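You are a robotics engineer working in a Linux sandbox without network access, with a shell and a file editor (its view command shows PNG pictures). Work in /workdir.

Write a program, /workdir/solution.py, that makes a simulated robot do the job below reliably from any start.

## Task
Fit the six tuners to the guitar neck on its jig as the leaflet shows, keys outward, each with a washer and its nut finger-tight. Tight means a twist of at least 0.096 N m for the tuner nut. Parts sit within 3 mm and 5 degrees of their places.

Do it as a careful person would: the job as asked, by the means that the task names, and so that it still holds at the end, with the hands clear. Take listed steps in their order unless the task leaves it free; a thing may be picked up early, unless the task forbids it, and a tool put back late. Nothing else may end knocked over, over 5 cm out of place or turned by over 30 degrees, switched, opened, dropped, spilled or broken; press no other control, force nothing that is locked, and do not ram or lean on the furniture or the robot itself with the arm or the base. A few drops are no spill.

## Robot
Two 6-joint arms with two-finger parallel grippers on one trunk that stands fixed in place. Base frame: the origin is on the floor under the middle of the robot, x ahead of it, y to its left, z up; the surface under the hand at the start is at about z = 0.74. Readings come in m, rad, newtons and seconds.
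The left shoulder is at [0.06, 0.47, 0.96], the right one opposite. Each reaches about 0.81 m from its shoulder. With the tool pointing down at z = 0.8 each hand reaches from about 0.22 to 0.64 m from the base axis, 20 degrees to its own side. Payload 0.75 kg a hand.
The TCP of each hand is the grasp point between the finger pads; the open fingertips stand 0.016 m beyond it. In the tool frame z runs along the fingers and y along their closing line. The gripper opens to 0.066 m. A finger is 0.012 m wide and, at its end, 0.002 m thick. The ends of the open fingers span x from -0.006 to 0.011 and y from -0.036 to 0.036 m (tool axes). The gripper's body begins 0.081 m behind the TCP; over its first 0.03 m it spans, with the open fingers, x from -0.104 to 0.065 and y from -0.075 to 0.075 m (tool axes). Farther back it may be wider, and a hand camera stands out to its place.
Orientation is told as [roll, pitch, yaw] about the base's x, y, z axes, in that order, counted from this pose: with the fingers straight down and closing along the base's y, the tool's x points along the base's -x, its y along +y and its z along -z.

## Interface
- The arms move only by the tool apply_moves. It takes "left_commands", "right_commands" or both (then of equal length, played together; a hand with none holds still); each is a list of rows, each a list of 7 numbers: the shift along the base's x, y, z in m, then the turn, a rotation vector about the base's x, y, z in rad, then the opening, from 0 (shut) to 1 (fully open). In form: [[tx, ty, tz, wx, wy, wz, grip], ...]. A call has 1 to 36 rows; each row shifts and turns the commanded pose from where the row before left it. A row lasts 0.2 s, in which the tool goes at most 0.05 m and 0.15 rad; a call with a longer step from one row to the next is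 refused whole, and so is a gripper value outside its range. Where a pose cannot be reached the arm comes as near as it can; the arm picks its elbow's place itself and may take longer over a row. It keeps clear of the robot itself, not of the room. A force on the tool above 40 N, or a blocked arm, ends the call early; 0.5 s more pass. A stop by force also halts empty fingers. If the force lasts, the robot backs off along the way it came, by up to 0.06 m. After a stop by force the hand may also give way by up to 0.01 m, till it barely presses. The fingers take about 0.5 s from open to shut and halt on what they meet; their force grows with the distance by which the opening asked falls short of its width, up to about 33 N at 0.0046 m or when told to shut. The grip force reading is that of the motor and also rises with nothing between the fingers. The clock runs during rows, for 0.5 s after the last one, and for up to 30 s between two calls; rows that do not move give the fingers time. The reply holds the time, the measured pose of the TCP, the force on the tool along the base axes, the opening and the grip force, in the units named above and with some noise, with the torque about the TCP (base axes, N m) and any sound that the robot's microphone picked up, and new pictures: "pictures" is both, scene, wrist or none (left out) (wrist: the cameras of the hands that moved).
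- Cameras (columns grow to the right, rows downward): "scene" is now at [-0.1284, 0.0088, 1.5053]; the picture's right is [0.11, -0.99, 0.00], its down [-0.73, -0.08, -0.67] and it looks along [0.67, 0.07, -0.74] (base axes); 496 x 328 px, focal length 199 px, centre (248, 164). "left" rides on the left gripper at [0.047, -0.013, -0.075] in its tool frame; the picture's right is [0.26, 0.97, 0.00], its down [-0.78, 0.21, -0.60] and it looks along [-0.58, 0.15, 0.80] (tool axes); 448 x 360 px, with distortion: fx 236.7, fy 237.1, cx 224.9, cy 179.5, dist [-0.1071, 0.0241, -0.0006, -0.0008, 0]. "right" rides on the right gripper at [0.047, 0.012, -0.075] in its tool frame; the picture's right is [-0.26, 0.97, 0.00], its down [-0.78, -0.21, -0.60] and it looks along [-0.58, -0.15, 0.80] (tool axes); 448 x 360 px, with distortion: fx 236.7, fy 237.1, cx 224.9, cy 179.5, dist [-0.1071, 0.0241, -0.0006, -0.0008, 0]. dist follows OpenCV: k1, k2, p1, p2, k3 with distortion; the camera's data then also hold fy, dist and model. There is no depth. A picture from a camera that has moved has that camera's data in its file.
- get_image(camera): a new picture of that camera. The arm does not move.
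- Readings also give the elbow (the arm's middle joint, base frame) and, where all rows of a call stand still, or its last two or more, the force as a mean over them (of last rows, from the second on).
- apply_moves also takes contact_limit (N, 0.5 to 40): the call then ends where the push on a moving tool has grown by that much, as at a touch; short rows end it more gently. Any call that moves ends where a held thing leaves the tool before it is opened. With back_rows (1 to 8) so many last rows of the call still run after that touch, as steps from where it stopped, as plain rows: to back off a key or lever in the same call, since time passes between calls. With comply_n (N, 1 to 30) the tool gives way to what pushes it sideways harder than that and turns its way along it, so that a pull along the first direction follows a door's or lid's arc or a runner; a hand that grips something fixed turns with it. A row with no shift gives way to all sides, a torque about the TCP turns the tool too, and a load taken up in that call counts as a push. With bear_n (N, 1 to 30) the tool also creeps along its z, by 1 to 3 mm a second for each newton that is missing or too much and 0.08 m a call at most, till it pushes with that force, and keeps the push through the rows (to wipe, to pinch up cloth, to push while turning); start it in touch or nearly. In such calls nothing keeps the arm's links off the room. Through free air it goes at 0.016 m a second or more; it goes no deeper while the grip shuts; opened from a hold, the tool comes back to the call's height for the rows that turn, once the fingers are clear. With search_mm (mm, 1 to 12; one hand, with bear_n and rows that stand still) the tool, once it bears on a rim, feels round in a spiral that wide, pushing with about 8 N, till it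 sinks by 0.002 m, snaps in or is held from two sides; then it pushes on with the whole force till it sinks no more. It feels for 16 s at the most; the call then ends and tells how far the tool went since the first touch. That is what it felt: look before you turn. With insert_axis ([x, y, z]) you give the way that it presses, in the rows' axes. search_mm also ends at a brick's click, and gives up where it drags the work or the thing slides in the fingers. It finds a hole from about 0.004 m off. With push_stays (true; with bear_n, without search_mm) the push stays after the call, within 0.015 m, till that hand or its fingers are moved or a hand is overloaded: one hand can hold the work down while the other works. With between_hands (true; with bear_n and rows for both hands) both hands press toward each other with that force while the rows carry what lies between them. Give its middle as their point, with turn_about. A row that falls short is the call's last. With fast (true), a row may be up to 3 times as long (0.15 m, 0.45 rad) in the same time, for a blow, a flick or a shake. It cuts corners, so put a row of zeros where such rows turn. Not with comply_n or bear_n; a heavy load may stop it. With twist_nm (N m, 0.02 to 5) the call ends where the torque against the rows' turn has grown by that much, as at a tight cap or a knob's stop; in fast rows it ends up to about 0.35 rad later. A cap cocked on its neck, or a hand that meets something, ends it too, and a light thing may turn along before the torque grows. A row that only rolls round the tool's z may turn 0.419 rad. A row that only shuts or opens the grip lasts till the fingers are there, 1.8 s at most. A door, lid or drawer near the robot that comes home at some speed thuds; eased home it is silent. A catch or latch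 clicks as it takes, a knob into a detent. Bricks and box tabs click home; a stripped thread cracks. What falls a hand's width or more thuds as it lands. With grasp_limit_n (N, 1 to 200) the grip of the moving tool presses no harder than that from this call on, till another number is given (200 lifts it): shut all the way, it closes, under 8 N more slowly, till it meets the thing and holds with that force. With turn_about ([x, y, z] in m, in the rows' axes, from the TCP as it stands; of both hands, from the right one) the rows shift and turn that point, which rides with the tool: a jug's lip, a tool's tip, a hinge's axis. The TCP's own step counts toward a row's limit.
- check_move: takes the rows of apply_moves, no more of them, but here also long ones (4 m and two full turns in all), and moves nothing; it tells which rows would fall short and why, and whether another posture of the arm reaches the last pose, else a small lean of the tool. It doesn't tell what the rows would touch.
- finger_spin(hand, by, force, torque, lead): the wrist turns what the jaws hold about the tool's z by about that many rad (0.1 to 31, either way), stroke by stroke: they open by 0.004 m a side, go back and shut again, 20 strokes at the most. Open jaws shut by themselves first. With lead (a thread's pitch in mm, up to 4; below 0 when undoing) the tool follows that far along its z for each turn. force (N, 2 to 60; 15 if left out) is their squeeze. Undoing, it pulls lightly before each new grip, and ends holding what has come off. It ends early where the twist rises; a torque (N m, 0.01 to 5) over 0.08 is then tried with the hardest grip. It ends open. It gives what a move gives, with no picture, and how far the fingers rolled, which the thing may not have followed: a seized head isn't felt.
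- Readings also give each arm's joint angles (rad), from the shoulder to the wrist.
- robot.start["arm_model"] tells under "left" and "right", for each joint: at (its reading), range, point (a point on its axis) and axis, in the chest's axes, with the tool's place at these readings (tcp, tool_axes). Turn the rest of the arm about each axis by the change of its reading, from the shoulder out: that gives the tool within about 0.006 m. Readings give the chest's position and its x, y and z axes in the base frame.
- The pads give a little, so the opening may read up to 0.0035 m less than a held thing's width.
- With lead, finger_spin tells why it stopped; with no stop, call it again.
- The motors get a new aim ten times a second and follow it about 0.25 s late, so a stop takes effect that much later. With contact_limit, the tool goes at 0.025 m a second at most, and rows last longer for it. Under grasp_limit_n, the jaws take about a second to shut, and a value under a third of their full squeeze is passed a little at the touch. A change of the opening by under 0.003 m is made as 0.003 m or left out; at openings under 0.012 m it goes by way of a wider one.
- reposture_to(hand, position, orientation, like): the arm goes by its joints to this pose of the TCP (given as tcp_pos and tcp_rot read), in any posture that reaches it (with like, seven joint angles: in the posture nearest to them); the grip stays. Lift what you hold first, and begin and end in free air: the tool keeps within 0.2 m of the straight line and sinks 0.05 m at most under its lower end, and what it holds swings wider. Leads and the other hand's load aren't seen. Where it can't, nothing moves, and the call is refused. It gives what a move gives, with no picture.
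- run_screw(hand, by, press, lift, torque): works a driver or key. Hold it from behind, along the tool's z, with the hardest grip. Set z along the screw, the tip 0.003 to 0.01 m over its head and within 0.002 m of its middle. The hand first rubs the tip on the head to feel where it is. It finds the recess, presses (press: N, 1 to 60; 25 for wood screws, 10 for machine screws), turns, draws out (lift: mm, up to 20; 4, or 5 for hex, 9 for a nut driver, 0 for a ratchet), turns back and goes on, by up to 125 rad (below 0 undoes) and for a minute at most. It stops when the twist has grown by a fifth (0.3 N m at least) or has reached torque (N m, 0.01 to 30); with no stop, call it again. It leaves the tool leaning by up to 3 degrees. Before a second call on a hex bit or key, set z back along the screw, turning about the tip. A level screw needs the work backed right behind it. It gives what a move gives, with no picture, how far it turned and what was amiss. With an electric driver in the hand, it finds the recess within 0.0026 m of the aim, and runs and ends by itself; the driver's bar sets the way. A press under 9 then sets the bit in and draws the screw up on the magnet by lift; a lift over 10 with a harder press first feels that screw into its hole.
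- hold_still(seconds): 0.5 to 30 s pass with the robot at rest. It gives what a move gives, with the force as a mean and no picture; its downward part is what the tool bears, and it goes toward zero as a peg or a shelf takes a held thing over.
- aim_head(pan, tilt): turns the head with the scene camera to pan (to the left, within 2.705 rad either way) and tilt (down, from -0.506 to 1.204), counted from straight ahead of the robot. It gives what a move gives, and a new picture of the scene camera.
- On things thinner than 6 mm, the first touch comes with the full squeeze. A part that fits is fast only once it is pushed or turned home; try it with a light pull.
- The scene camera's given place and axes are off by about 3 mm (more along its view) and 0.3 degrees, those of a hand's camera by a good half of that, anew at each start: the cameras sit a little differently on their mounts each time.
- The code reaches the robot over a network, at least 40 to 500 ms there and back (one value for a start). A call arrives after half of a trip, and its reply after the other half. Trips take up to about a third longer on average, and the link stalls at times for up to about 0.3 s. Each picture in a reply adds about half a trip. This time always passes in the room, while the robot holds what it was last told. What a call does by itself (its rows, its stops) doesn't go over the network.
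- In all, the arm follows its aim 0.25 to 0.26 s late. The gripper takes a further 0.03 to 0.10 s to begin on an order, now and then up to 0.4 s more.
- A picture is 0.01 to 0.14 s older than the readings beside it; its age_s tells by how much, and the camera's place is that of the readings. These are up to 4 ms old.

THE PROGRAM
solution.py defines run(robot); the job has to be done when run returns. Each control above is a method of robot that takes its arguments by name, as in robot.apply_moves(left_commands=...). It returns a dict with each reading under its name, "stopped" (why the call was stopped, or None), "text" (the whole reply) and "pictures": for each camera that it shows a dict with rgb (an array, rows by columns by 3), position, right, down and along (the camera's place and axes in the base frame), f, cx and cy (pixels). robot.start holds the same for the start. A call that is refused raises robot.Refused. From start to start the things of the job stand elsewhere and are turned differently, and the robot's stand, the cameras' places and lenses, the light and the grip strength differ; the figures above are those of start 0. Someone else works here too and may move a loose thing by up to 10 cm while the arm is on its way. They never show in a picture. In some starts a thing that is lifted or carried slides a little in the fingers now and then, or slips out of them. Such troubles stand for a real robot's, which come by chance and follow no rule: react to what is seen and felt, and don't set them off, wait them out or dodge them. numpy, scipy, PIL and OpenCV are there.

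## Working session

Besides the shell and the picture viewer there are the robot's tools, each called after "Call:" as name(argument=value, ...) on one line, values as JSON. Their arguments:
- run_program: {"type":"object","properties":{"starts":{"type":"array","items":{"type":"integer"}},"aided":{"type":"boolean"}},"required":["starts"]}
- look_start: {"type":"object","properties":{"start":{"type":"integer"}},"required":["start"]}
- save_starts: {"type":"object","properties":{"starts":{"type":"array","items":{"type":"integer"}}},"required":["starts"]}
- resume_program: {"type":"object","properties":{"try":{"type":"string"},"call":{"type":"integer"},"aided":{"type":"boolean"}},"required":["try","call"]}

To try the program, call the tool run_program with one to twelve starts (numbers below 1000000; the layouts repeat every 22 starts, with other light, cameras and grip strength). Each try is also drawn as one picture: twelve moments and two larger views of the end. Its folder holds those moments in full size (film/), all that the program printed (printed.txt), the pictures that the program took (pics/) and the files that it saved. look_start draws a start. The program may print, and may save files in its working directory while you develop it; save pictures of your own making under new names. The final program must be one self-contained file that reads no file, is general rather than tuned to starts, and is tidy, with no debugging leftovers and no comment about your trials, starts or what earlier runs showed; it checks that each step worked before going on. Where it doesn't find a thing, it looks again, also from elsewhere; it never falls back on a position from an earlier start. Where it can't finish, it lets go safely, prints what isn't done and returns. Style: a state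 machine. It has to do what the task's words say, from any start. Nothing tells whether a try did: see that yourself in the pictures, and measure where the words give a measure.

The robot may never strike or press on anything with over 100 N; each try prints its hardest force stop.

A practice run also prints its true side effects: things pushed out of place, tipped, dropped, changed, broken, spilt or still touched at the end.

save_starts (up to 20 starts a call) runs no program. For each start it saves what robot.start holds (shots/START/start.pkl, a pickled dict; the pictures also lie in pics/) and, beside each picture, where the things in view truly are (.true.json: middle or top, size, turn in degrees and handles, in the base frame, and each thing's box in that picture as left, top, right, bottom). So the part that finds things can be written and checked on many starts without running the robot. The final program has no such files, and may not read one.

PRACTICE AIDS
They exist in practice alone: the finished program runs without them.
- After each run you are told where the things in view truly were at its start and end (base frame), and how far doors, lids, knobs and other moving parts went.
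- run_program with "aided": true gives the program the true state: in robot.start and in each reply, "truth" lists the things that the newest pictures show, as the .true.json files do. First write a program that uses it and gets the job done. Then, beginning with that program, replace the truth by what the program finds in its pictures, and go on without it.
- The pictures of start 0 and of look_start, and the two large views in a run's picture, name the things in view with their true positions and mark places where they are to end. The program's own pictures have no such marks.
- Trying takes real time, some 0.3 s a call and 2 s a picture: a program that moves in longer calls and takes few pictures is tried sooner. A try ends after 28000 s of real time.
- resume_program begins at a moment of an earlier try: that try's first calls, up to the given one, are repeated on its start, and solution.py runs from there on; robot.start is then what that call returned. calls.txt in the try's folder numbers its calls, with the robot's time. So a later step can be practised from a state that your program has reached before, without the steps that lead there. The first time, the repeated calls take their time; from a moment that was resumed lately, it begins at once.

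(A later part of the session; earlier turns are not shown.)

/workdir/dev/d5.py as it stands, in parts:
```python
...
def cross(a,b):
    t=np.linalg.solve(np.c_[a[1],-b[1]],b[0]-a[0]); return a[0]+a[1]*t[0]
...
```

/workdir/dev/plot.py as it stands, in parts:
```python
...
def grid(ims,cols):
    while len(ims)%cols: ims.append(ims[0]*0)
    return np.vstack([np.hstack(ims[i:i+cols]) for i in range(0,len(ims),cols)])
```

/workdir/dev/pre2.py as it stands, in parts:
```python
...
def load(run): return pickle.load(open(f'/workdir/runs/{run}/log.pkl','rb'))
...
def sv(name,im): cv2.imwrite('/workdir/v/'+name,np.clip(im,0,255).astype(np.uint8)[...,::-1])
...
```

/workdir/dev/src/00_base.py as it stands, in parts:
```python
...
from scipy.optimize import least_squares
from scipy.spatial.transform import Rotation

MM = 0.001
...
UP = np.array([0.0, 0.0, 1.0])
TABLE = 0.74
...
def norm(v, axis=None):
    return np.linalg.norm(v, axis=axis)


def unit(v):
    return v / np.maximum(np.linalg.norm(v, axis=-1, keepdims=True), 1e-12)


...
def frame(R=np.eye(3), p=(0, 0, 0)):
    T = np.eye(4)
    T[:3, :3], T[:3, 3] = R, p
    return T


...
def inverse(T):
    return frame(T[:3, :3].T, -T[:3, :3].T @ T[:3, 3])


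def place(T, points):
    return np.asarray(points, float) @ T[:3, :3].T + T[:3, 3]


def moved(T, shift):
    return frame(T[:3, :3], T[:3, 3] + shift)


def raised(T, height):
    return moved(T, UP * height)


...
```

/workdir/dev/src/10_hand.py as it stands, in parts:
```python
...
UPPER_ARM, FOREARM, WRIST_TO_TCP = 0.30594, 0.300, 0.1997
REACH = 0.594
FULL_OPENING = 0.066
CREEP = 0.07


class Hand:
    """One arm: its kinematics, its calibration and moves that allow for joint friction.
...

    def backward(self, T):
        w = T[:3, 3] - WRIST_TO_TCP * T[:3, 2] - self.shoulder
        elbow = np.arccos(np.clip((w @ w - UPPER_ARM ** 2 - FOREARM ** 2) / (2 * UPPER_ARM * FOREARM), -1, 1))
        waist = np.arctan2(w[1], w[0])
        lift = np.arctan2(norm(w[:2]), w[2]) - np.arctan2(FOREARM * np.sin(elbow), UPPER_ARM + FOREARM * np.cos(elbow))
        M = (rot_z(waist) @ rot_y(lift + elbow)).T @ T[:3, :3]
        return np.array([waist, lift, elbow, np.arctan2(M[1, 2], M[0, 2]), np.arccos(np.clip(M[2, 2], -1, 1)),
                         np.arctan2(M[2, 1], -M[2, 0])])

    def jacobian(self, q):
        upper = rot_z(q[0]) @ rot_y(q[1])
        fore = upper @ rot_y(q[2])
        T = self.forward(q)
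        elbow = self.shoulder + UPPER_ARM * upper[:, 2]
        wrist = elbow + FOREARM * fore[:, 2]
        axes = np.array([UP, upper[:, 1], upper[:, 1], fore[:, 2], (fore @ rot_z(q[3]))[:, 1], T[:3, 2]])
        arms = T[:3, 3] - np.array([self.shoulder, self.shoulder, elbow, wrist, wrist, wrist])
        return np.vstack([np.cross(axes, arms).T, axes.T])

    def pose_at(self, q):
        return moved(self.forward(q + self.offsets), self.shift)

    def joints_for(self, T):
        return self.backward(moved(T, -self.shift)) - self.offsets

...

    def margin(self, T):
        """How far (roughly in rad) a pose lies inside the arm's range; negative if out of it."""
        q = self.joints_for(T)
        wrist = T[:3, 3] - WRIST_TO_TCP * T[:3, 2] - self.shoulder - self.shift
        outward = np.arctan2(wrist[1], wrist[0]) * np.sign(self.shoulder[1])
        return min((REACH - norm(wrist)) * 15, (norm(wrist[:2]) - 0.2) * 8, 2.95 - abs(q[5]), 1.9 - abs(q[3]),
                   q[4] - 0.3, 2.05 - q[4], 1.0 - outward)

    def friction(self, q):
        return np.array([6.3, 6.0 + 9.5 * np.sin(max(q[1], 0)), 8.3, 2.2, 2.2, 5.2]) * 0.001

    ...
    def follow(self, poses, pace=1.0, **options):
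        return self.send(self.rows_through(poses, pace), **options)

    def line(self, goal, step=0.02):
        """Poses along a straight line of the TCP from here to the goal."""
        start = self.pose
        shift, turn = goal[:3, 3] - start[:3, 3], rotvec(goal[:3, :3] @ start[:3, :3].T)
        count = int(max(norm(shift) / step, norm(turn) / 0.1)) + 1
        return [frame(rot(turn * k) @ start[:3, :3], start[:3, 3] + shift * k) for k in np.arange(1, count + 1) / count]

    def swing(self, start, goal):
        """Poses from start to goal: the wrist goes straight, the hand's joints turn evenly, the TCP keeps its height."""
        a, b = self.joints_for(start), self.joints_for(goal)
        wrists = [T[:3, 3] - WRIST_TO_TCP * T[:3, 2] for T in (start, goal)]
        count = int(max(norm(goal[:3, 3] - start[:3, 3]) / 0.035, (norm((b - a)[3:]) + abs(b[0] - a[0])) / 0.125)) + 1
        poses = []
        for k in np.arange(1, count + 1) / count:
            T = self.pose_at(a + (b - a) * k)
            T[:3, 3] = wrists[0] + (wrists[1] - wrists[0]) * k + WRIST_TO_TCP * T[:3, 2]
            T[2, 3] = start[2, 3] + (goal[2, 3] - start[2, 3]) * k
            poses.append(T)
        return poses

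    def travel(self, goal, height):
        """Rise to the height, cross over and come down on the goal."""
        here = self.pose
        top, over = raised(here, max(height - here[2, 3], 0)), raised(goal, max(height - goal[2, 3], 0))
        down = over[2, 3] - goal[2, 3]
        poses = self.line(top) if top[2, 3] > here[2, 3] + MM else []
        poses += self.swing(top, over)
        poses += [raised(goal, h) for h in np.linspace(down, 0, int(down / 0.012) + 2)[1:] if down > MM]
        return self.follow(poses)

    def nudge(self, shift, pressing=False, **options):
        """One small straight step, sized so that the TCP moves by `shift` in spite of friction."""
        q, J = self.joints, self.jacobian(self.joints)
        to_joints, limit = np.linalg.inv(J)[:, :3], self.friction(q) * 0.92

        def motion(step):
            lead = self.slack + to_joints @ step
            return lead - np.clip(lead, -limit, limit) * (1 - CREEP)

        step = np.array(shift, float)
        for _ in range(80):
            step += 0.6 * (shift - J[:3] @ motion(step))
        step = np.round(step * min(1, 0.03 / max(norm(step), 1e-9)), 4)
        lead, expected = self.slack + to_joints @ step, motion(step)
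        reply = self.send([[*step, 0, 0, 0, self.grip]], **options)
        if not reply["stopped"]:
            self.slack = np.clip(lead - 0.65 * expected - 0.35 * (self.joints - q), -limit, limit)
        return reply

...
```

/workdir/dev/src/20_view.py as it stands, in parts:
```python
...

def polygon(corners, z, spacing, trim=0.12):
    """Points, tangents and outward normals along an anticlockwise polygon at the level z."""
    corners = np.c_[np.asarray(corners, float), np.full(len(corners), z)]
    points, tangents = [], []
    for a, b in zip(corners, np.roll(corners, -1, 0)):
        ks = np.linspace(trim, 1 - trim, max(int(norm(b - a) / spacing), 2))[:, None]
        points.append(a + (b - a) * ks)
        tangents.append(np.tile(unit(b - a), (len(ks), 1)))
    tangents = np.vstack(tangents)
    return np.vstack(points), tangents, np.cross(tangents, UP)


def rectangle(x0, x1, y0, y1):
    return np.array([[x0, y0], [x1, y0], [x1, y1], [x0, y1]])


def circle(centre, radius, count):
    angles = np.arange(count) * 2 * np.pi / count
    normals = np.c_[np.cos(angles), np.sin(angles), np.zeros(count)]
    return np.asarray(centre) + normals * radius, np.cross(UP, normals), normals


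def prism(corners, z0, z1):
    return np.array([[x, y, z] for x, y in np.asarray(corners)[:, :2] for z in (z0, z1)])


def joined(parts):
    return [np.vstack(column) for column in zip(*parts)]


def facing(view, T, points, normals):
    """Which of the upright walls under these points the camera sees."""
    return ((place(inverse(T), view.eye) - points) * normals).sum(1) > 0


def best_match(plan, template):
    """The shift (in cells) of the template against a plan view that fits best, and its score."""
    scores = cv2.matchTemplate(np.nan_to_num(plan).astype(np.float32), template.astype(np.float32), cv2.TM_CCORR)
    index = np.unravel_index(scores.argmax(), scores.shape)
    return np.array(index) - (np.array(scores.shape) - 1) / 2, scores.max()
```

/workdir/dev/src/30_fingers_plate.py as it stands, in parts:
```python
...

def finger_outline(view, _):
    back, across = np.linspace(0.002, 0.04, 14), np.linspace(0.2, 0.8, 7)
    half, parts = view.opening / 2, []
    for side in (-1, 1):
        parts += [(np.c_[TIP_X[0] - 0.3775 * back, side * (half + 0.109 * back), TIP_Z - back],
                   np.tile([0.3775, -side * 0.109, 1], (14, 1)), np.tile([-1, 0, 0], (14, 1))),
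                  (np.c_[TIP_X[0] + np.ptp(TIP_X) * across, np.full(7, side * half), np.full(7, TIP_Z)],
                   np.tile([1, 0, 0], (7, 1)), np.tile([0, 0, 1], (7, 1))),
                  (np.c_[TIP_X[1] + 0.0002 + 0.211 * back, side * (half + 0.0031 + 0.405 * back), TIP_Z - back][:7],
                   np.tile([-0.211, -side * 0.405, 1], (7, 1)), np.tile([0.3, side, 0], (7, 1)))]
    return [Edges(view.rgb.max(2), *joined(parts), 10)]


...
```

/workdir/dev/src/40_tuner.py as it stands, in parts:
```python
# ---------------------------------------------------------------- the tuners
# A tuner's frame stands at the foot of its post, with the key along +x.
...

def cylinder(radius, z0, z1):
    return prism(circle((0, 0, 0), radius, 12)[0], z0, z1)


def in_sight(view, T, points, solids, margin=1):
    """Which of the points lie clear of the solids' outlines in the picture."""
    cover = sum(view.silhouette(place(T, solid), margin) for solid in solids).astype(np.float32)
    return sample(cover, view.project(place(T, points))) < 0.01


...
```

View /workdir/v/t.png

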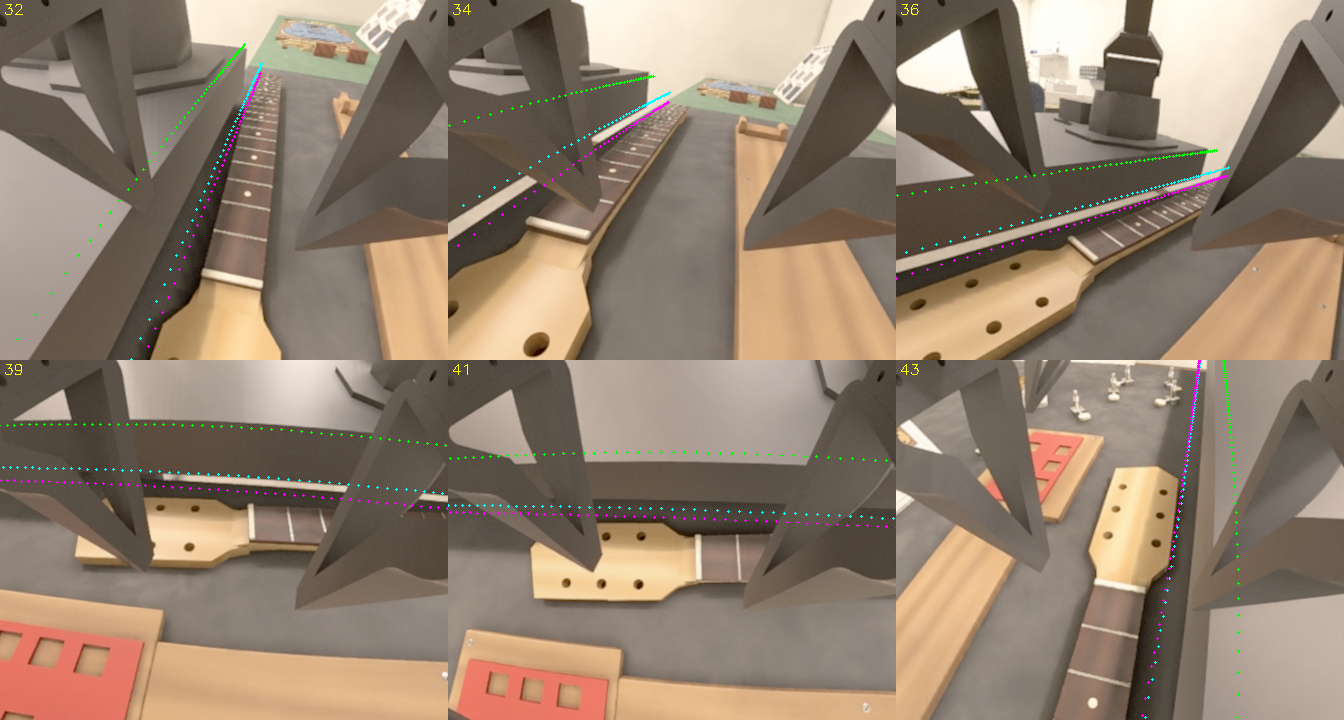

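```bash
cd /workdir/dev; python3 - <<'EOF'
import re
s=open('src/00_base.py').read()
s=s.replace("from scipy.spatial.transform import Rotation","from scipy.spatial import ConvexHull\nfrom scipy.spatial.transform import Rotation")
s=s.replace('''def moved(T, shift):
    return frame(T[:3, :3], T[:3, 3] + shift)
''','''def moved(T, shift):
    T = T.copy()
    T[..., :3, 3] += shift
    return T
''')
s+='''def rectangle(x0, x1, y0, y1):
    return np.array([[x0, y0], [x1, y0], [x1, y1], [x0, y1]])


def circle(centre, radius, count):
    """Points, tangents and outward normals round a level circle."""
    angles = np.arange(count) * 2 * np.pi / count
    normals = np.c_[np.cos(angles), np.sin(angles), np.zeros(count)]
    return np.asarray(centre) + normals * radius, np.cross(UP, normals), normals


def polygon(corners, z, spacing, trim=0.12):
    """Points, tangents and outward normals along an anticlockwise polygon at the level z."""
    corners = np.c_[np.asarray(corners, float), np.full(len(corners), z)]
    points, tangents = [], []
    for a, b in zip(corners, np.roll(corners, -1, 0)):
        ks = np.linspace(trim, 1 - trim, max(int(norm(b - a) / spacing), 2))[:, None]
        points.append(a + (b - a) * ks)
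        tangents.append(np.tile(unit(b - a), (len(ks), 1)))
    tangents = np.vstack(tangents)
    return np.vstack(points), tangents, np.cross(tangents, UP)


def joined(parts):
    return [np.vstack(column) for column in zip(*parts)]


def prism(corners, z0, z1):
    return np.array([[x, y, z] for x, y in np.asarray(corners)[:, :2] for z in (z0, z1)])


def cylinder(radius, z0, z1):
    return prism(circle((0, 0, 0), radius, 12)[0], z0, z1)


def lattice(xs, ys, zs):
    return np.stack(np.meshgrid(xs, ys, zs, indexing="ij"), -1).reshape(-1, 3)


def steps(low, high, step):
    return np.linspace(low, high, int(np.ceil((high - low) / step)) + 1)


'''
open('src/00_base.py','w').write(s)
v=open('src/20_view.py').read()
a=v.index('def polygon('); b=v.index('def facing(')
v=v[:a]+v[b:]
open('src/20_view.py','w').write(v)
t=open('src/40_tuner.py').read()
a=t.index('def cylinder('); b=t.index('def in_sight(')
open('src/40_tuner.py','w').write(t[:a]+t[b:])
f=open('src/30_fingers_plate.py').read()
a=f.index('# ------'); b=f.index('def finger_outline(')
open('src/30_fingers_plate.py','w').write('# ---------------------------------------------------------------- the fingers in the picture\n\n'+f[b:])
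EOF
cat > src/05_gripper.py <<'EOF'
# ---------------------------------------------------------------- the gripper's shape (tool frame)

TIP_X, TIP_Z = (-0.002, 0.0074), 0.0152
FULL_OPENING = 0.066
HAND_BODY = [prism(rectangle(-0.035, 0.035, -0.080, 0.080), -0.2, -0.060),
             prism(rectangle(0.030, 0.070, -0.040, 0.040), -0.105, -0.068),
             prism(rectangle(-0.110, -0.030, -0.040, 0.040), -0.145, -0.092)]


def finger_hull(side, opening):
    half = opening / 2
    corners = []
    for back, low, high, thick in ((0, 0, 0, 0.003), (0.02, -0.0076, 0.0045, 0.0115), (0.045, -0.017, 0.013, 0.024),
                                   (0.066, -0.025, 0.021, 0.045)):
        corners += [[x, side * (half + y), TIP_Z - back]
                    for x in (TIP_X[0] + low, TIP_X[1] + high) for y in (0.109 * back, thick)]
    return np.array(corners)


class Shape:
    """The gripper at one opening, as convex solids."""

    def __init__(self, opening):
        solids = [finger_hull(-1, opening), finger_hull(1, opening), *HAND_BODY]
        self.corners = np.vstack(solids)
        self.faces = [np.unique(ConvexHull(solid).equations.round(6), axis=0) for solid in solids]

    def lowest(self, T):
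        return place(T, self.corners)[:, 2].min()

    def clearance(self, T, points):
        """The least gap to the table and to the given points; negative where they overlap."""
        local = place(inverse(T), points)
        local = local[(np.abs(local - [-0.02, 0, -0.09]) < [0.105, 0.095, 0.125]).all(1)]
        gaps = [(local @ faces[:, :3].T + faces[:, 3]).max(1).min(initial=0.015) for faces in self.faces]
        return min(self.lowest(T) - TABLE, *gaps)


OPEN_HAND = Shape(FULL_OPENING)


EOF
python3 - <<'EOF'
s=open('/workdir/dev/src/10_hand.py').read()
s=s.replace("FULL_OPENING = 0.066\n","")
a=s.index("    def backward(self, T):"); b=s.index("    def jacobian")
s=s[:a]+'''    def backward(self, T):
        """The joint angles for a pose, or for each of a stack of poses."""
        x, y, z = np.moveaxis(T[..., :3, 3] - WRIST_TO_TCP * T[..., :3, 2] - self.shoulder, -1, 0)
        elbow = np.arccos(np.clip((x * x + y * y + z * z - UPPER_ARM ** 2 - FOREARM ** 2) / (2 * UPPER_ARM * FOREARM), -1, 1))
        waist = np.arctan2(y, x)
        lift = np.arctan2(np.hypot(x, y), z) - np.arctan2(FOREARM * np.sin(elbow), UPPER_ARM + FOREARM * np.cos(elbow))
        fore = Rotation.from_euler("ZY", np.stack([waist, lift + elbow], -1).reshape(-1, 2)).inv().as_matrix()
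        M = fore.reshape(T[..., :3, :3].shape) @ T[..., :3, :3]
        return np.stack([waist, lift, elbow, np.arctan2(M[..., 1, 2], M[..., 0, 2]), np.arccos(np.clip(M[..., 2, 2], -1, 1)),
                         np.arctan2(M[..., 2, 1], -M[..., 2, 0])], -1)

'''+s[b:]
a=s.index("    def margin(self, T):"); b=s.index("    def friction")
s=s[:a]+'''    def margin(self, T):
        """How far (roughly in rad) a pose, or each of a stack, lies inside the arm's range."""
        waist, lift, elbow, twist, bend, roll = np.moveaxis(self.joints_for(T), -1, 0)
        span = UPPER_ARM * np.sin(lift) + FOREARM * np.sin(lift + elbow)
        return np.min([elbow - 0.42, (1.4 - lift) * 2, (span - 0.2) * 8, 2.95 - np.abs(roll), 1.9 - np.abs(twist),
                       bend - 0.27, 2.05 - bend, 1.0 - waist * np.sign(self.shoulder[1])], axis=0)

'''+s[b:]
s=s.replace("REACH = 0.594\n","")
a=s.index("    def swing("); b=s.index("    def nudge(")
s=s[:a]+'''    def swing(self, start, goal):
        """Poses from start to goal: the wrist goes straight and the hand's joints turn evenly."""
        a, b = self.joints_for(start), self.joints_for(goal)
        wrists = [T[:3, 3] - WRIST_TO_TCP * T[:3, 2] for T in (start, goal)]
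        count = int(max(norm(goal[:3, 3] - start[:3, 3]) / 0.035, (norm((b - a)[3:]) + abs(b[0] - a[0])) / 0.125)) + 1
        poses = []
        for k in np.arange(1, count + 1) / count:
            T = self.pose_at(a + (b - a) * k)
            T[:3, 3] = wrists[0] + (wrists[1] - wrists[0]) * k + WRIST_TO_TCP * T[:3, 2]
            T[2, 3] = start[2, 3] + (goal[2, 3] - start[2, 3]) * k
            poses.append(T)
        return poses

    def travel(self, goal, level=CLEAR_LEVEL, **options):
        """Rise until the gripper is over the level, cross over and come down on the goal."""
        def above(T):
            stand = place(T, OPEN_HAND.corners)
            stand = stand[stand[:, 0] < STAND_FRONT + 0.02, 2].min(initial=2)
            return raised(T, max(level - OPEN_HAND.lowest(T), STAND_TOP + 0.02 - stand, 0))

        here = self.pose
        top, over = above(here), above(goal)
        down = over[2, 3] - goal[2, 3]
        poses = self.line(top) if top[2, 3] > here[2, 3] + MM else []
        poses += [above(T) for T in self.swing(top, over)]
        poses += [raised(goal, h) for h in np.linspace(down, 0, int(down / 0.012) + 2)[1:] if down > MM]
        return self.follow(poses, **options)

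'''+s[b:]
s=s.replace("shift, pressing=False, **options","shift, **options")
s=s.replace("CREEP = 0.07\n","CREEP = 0.07\nSTAND_FRONT, STAND_TOP = 0.167, 0.824\nCLEAR_LEVEL = TABLE + 0.075\n")
open('/workdir/dev/src/10_hand.py','w').write(s)
EOF
cat > d7.py <<'EOF'
from pre2 import *
import time
st=pickle.load(open('/workdir/shots/7/start.pkl','rb'))
class R: pass
r=R(); r.start=st; h=Hand(r,'right'); print(h.joints, h.margin(h.pose), h.margin(np.array([h.pose]*3)))
t=time.time(); [h.margin(h.pose) for _ in range(1000)]; print(time.time()-t)
t=time.time(); P=np.random.rand(3000,3)*[0.6,1,0.05]+[0.1,-0.5,0.74]; [OPEN_HAND.clearance(raised(h.pose,-0.2),P) for _ in range(1000)]; print(time.time()-t)
ims=[]
for run in ('021_start10','020_start7'):
    L=load(run); e=[e for e in L if e[0]=='aim_head'][0]; ims.append(e[2]['pictures']['scene']['rgb'])
sv('t.png',grid(ims,2))
EOF
python3 d7.py
```

```text
[0.39 0.28 1.5  0.   1.38 0.39] 0.6668299226243479 [0.67 0.67 0.67]
0.11946916580200195
0.2933030128479004
```

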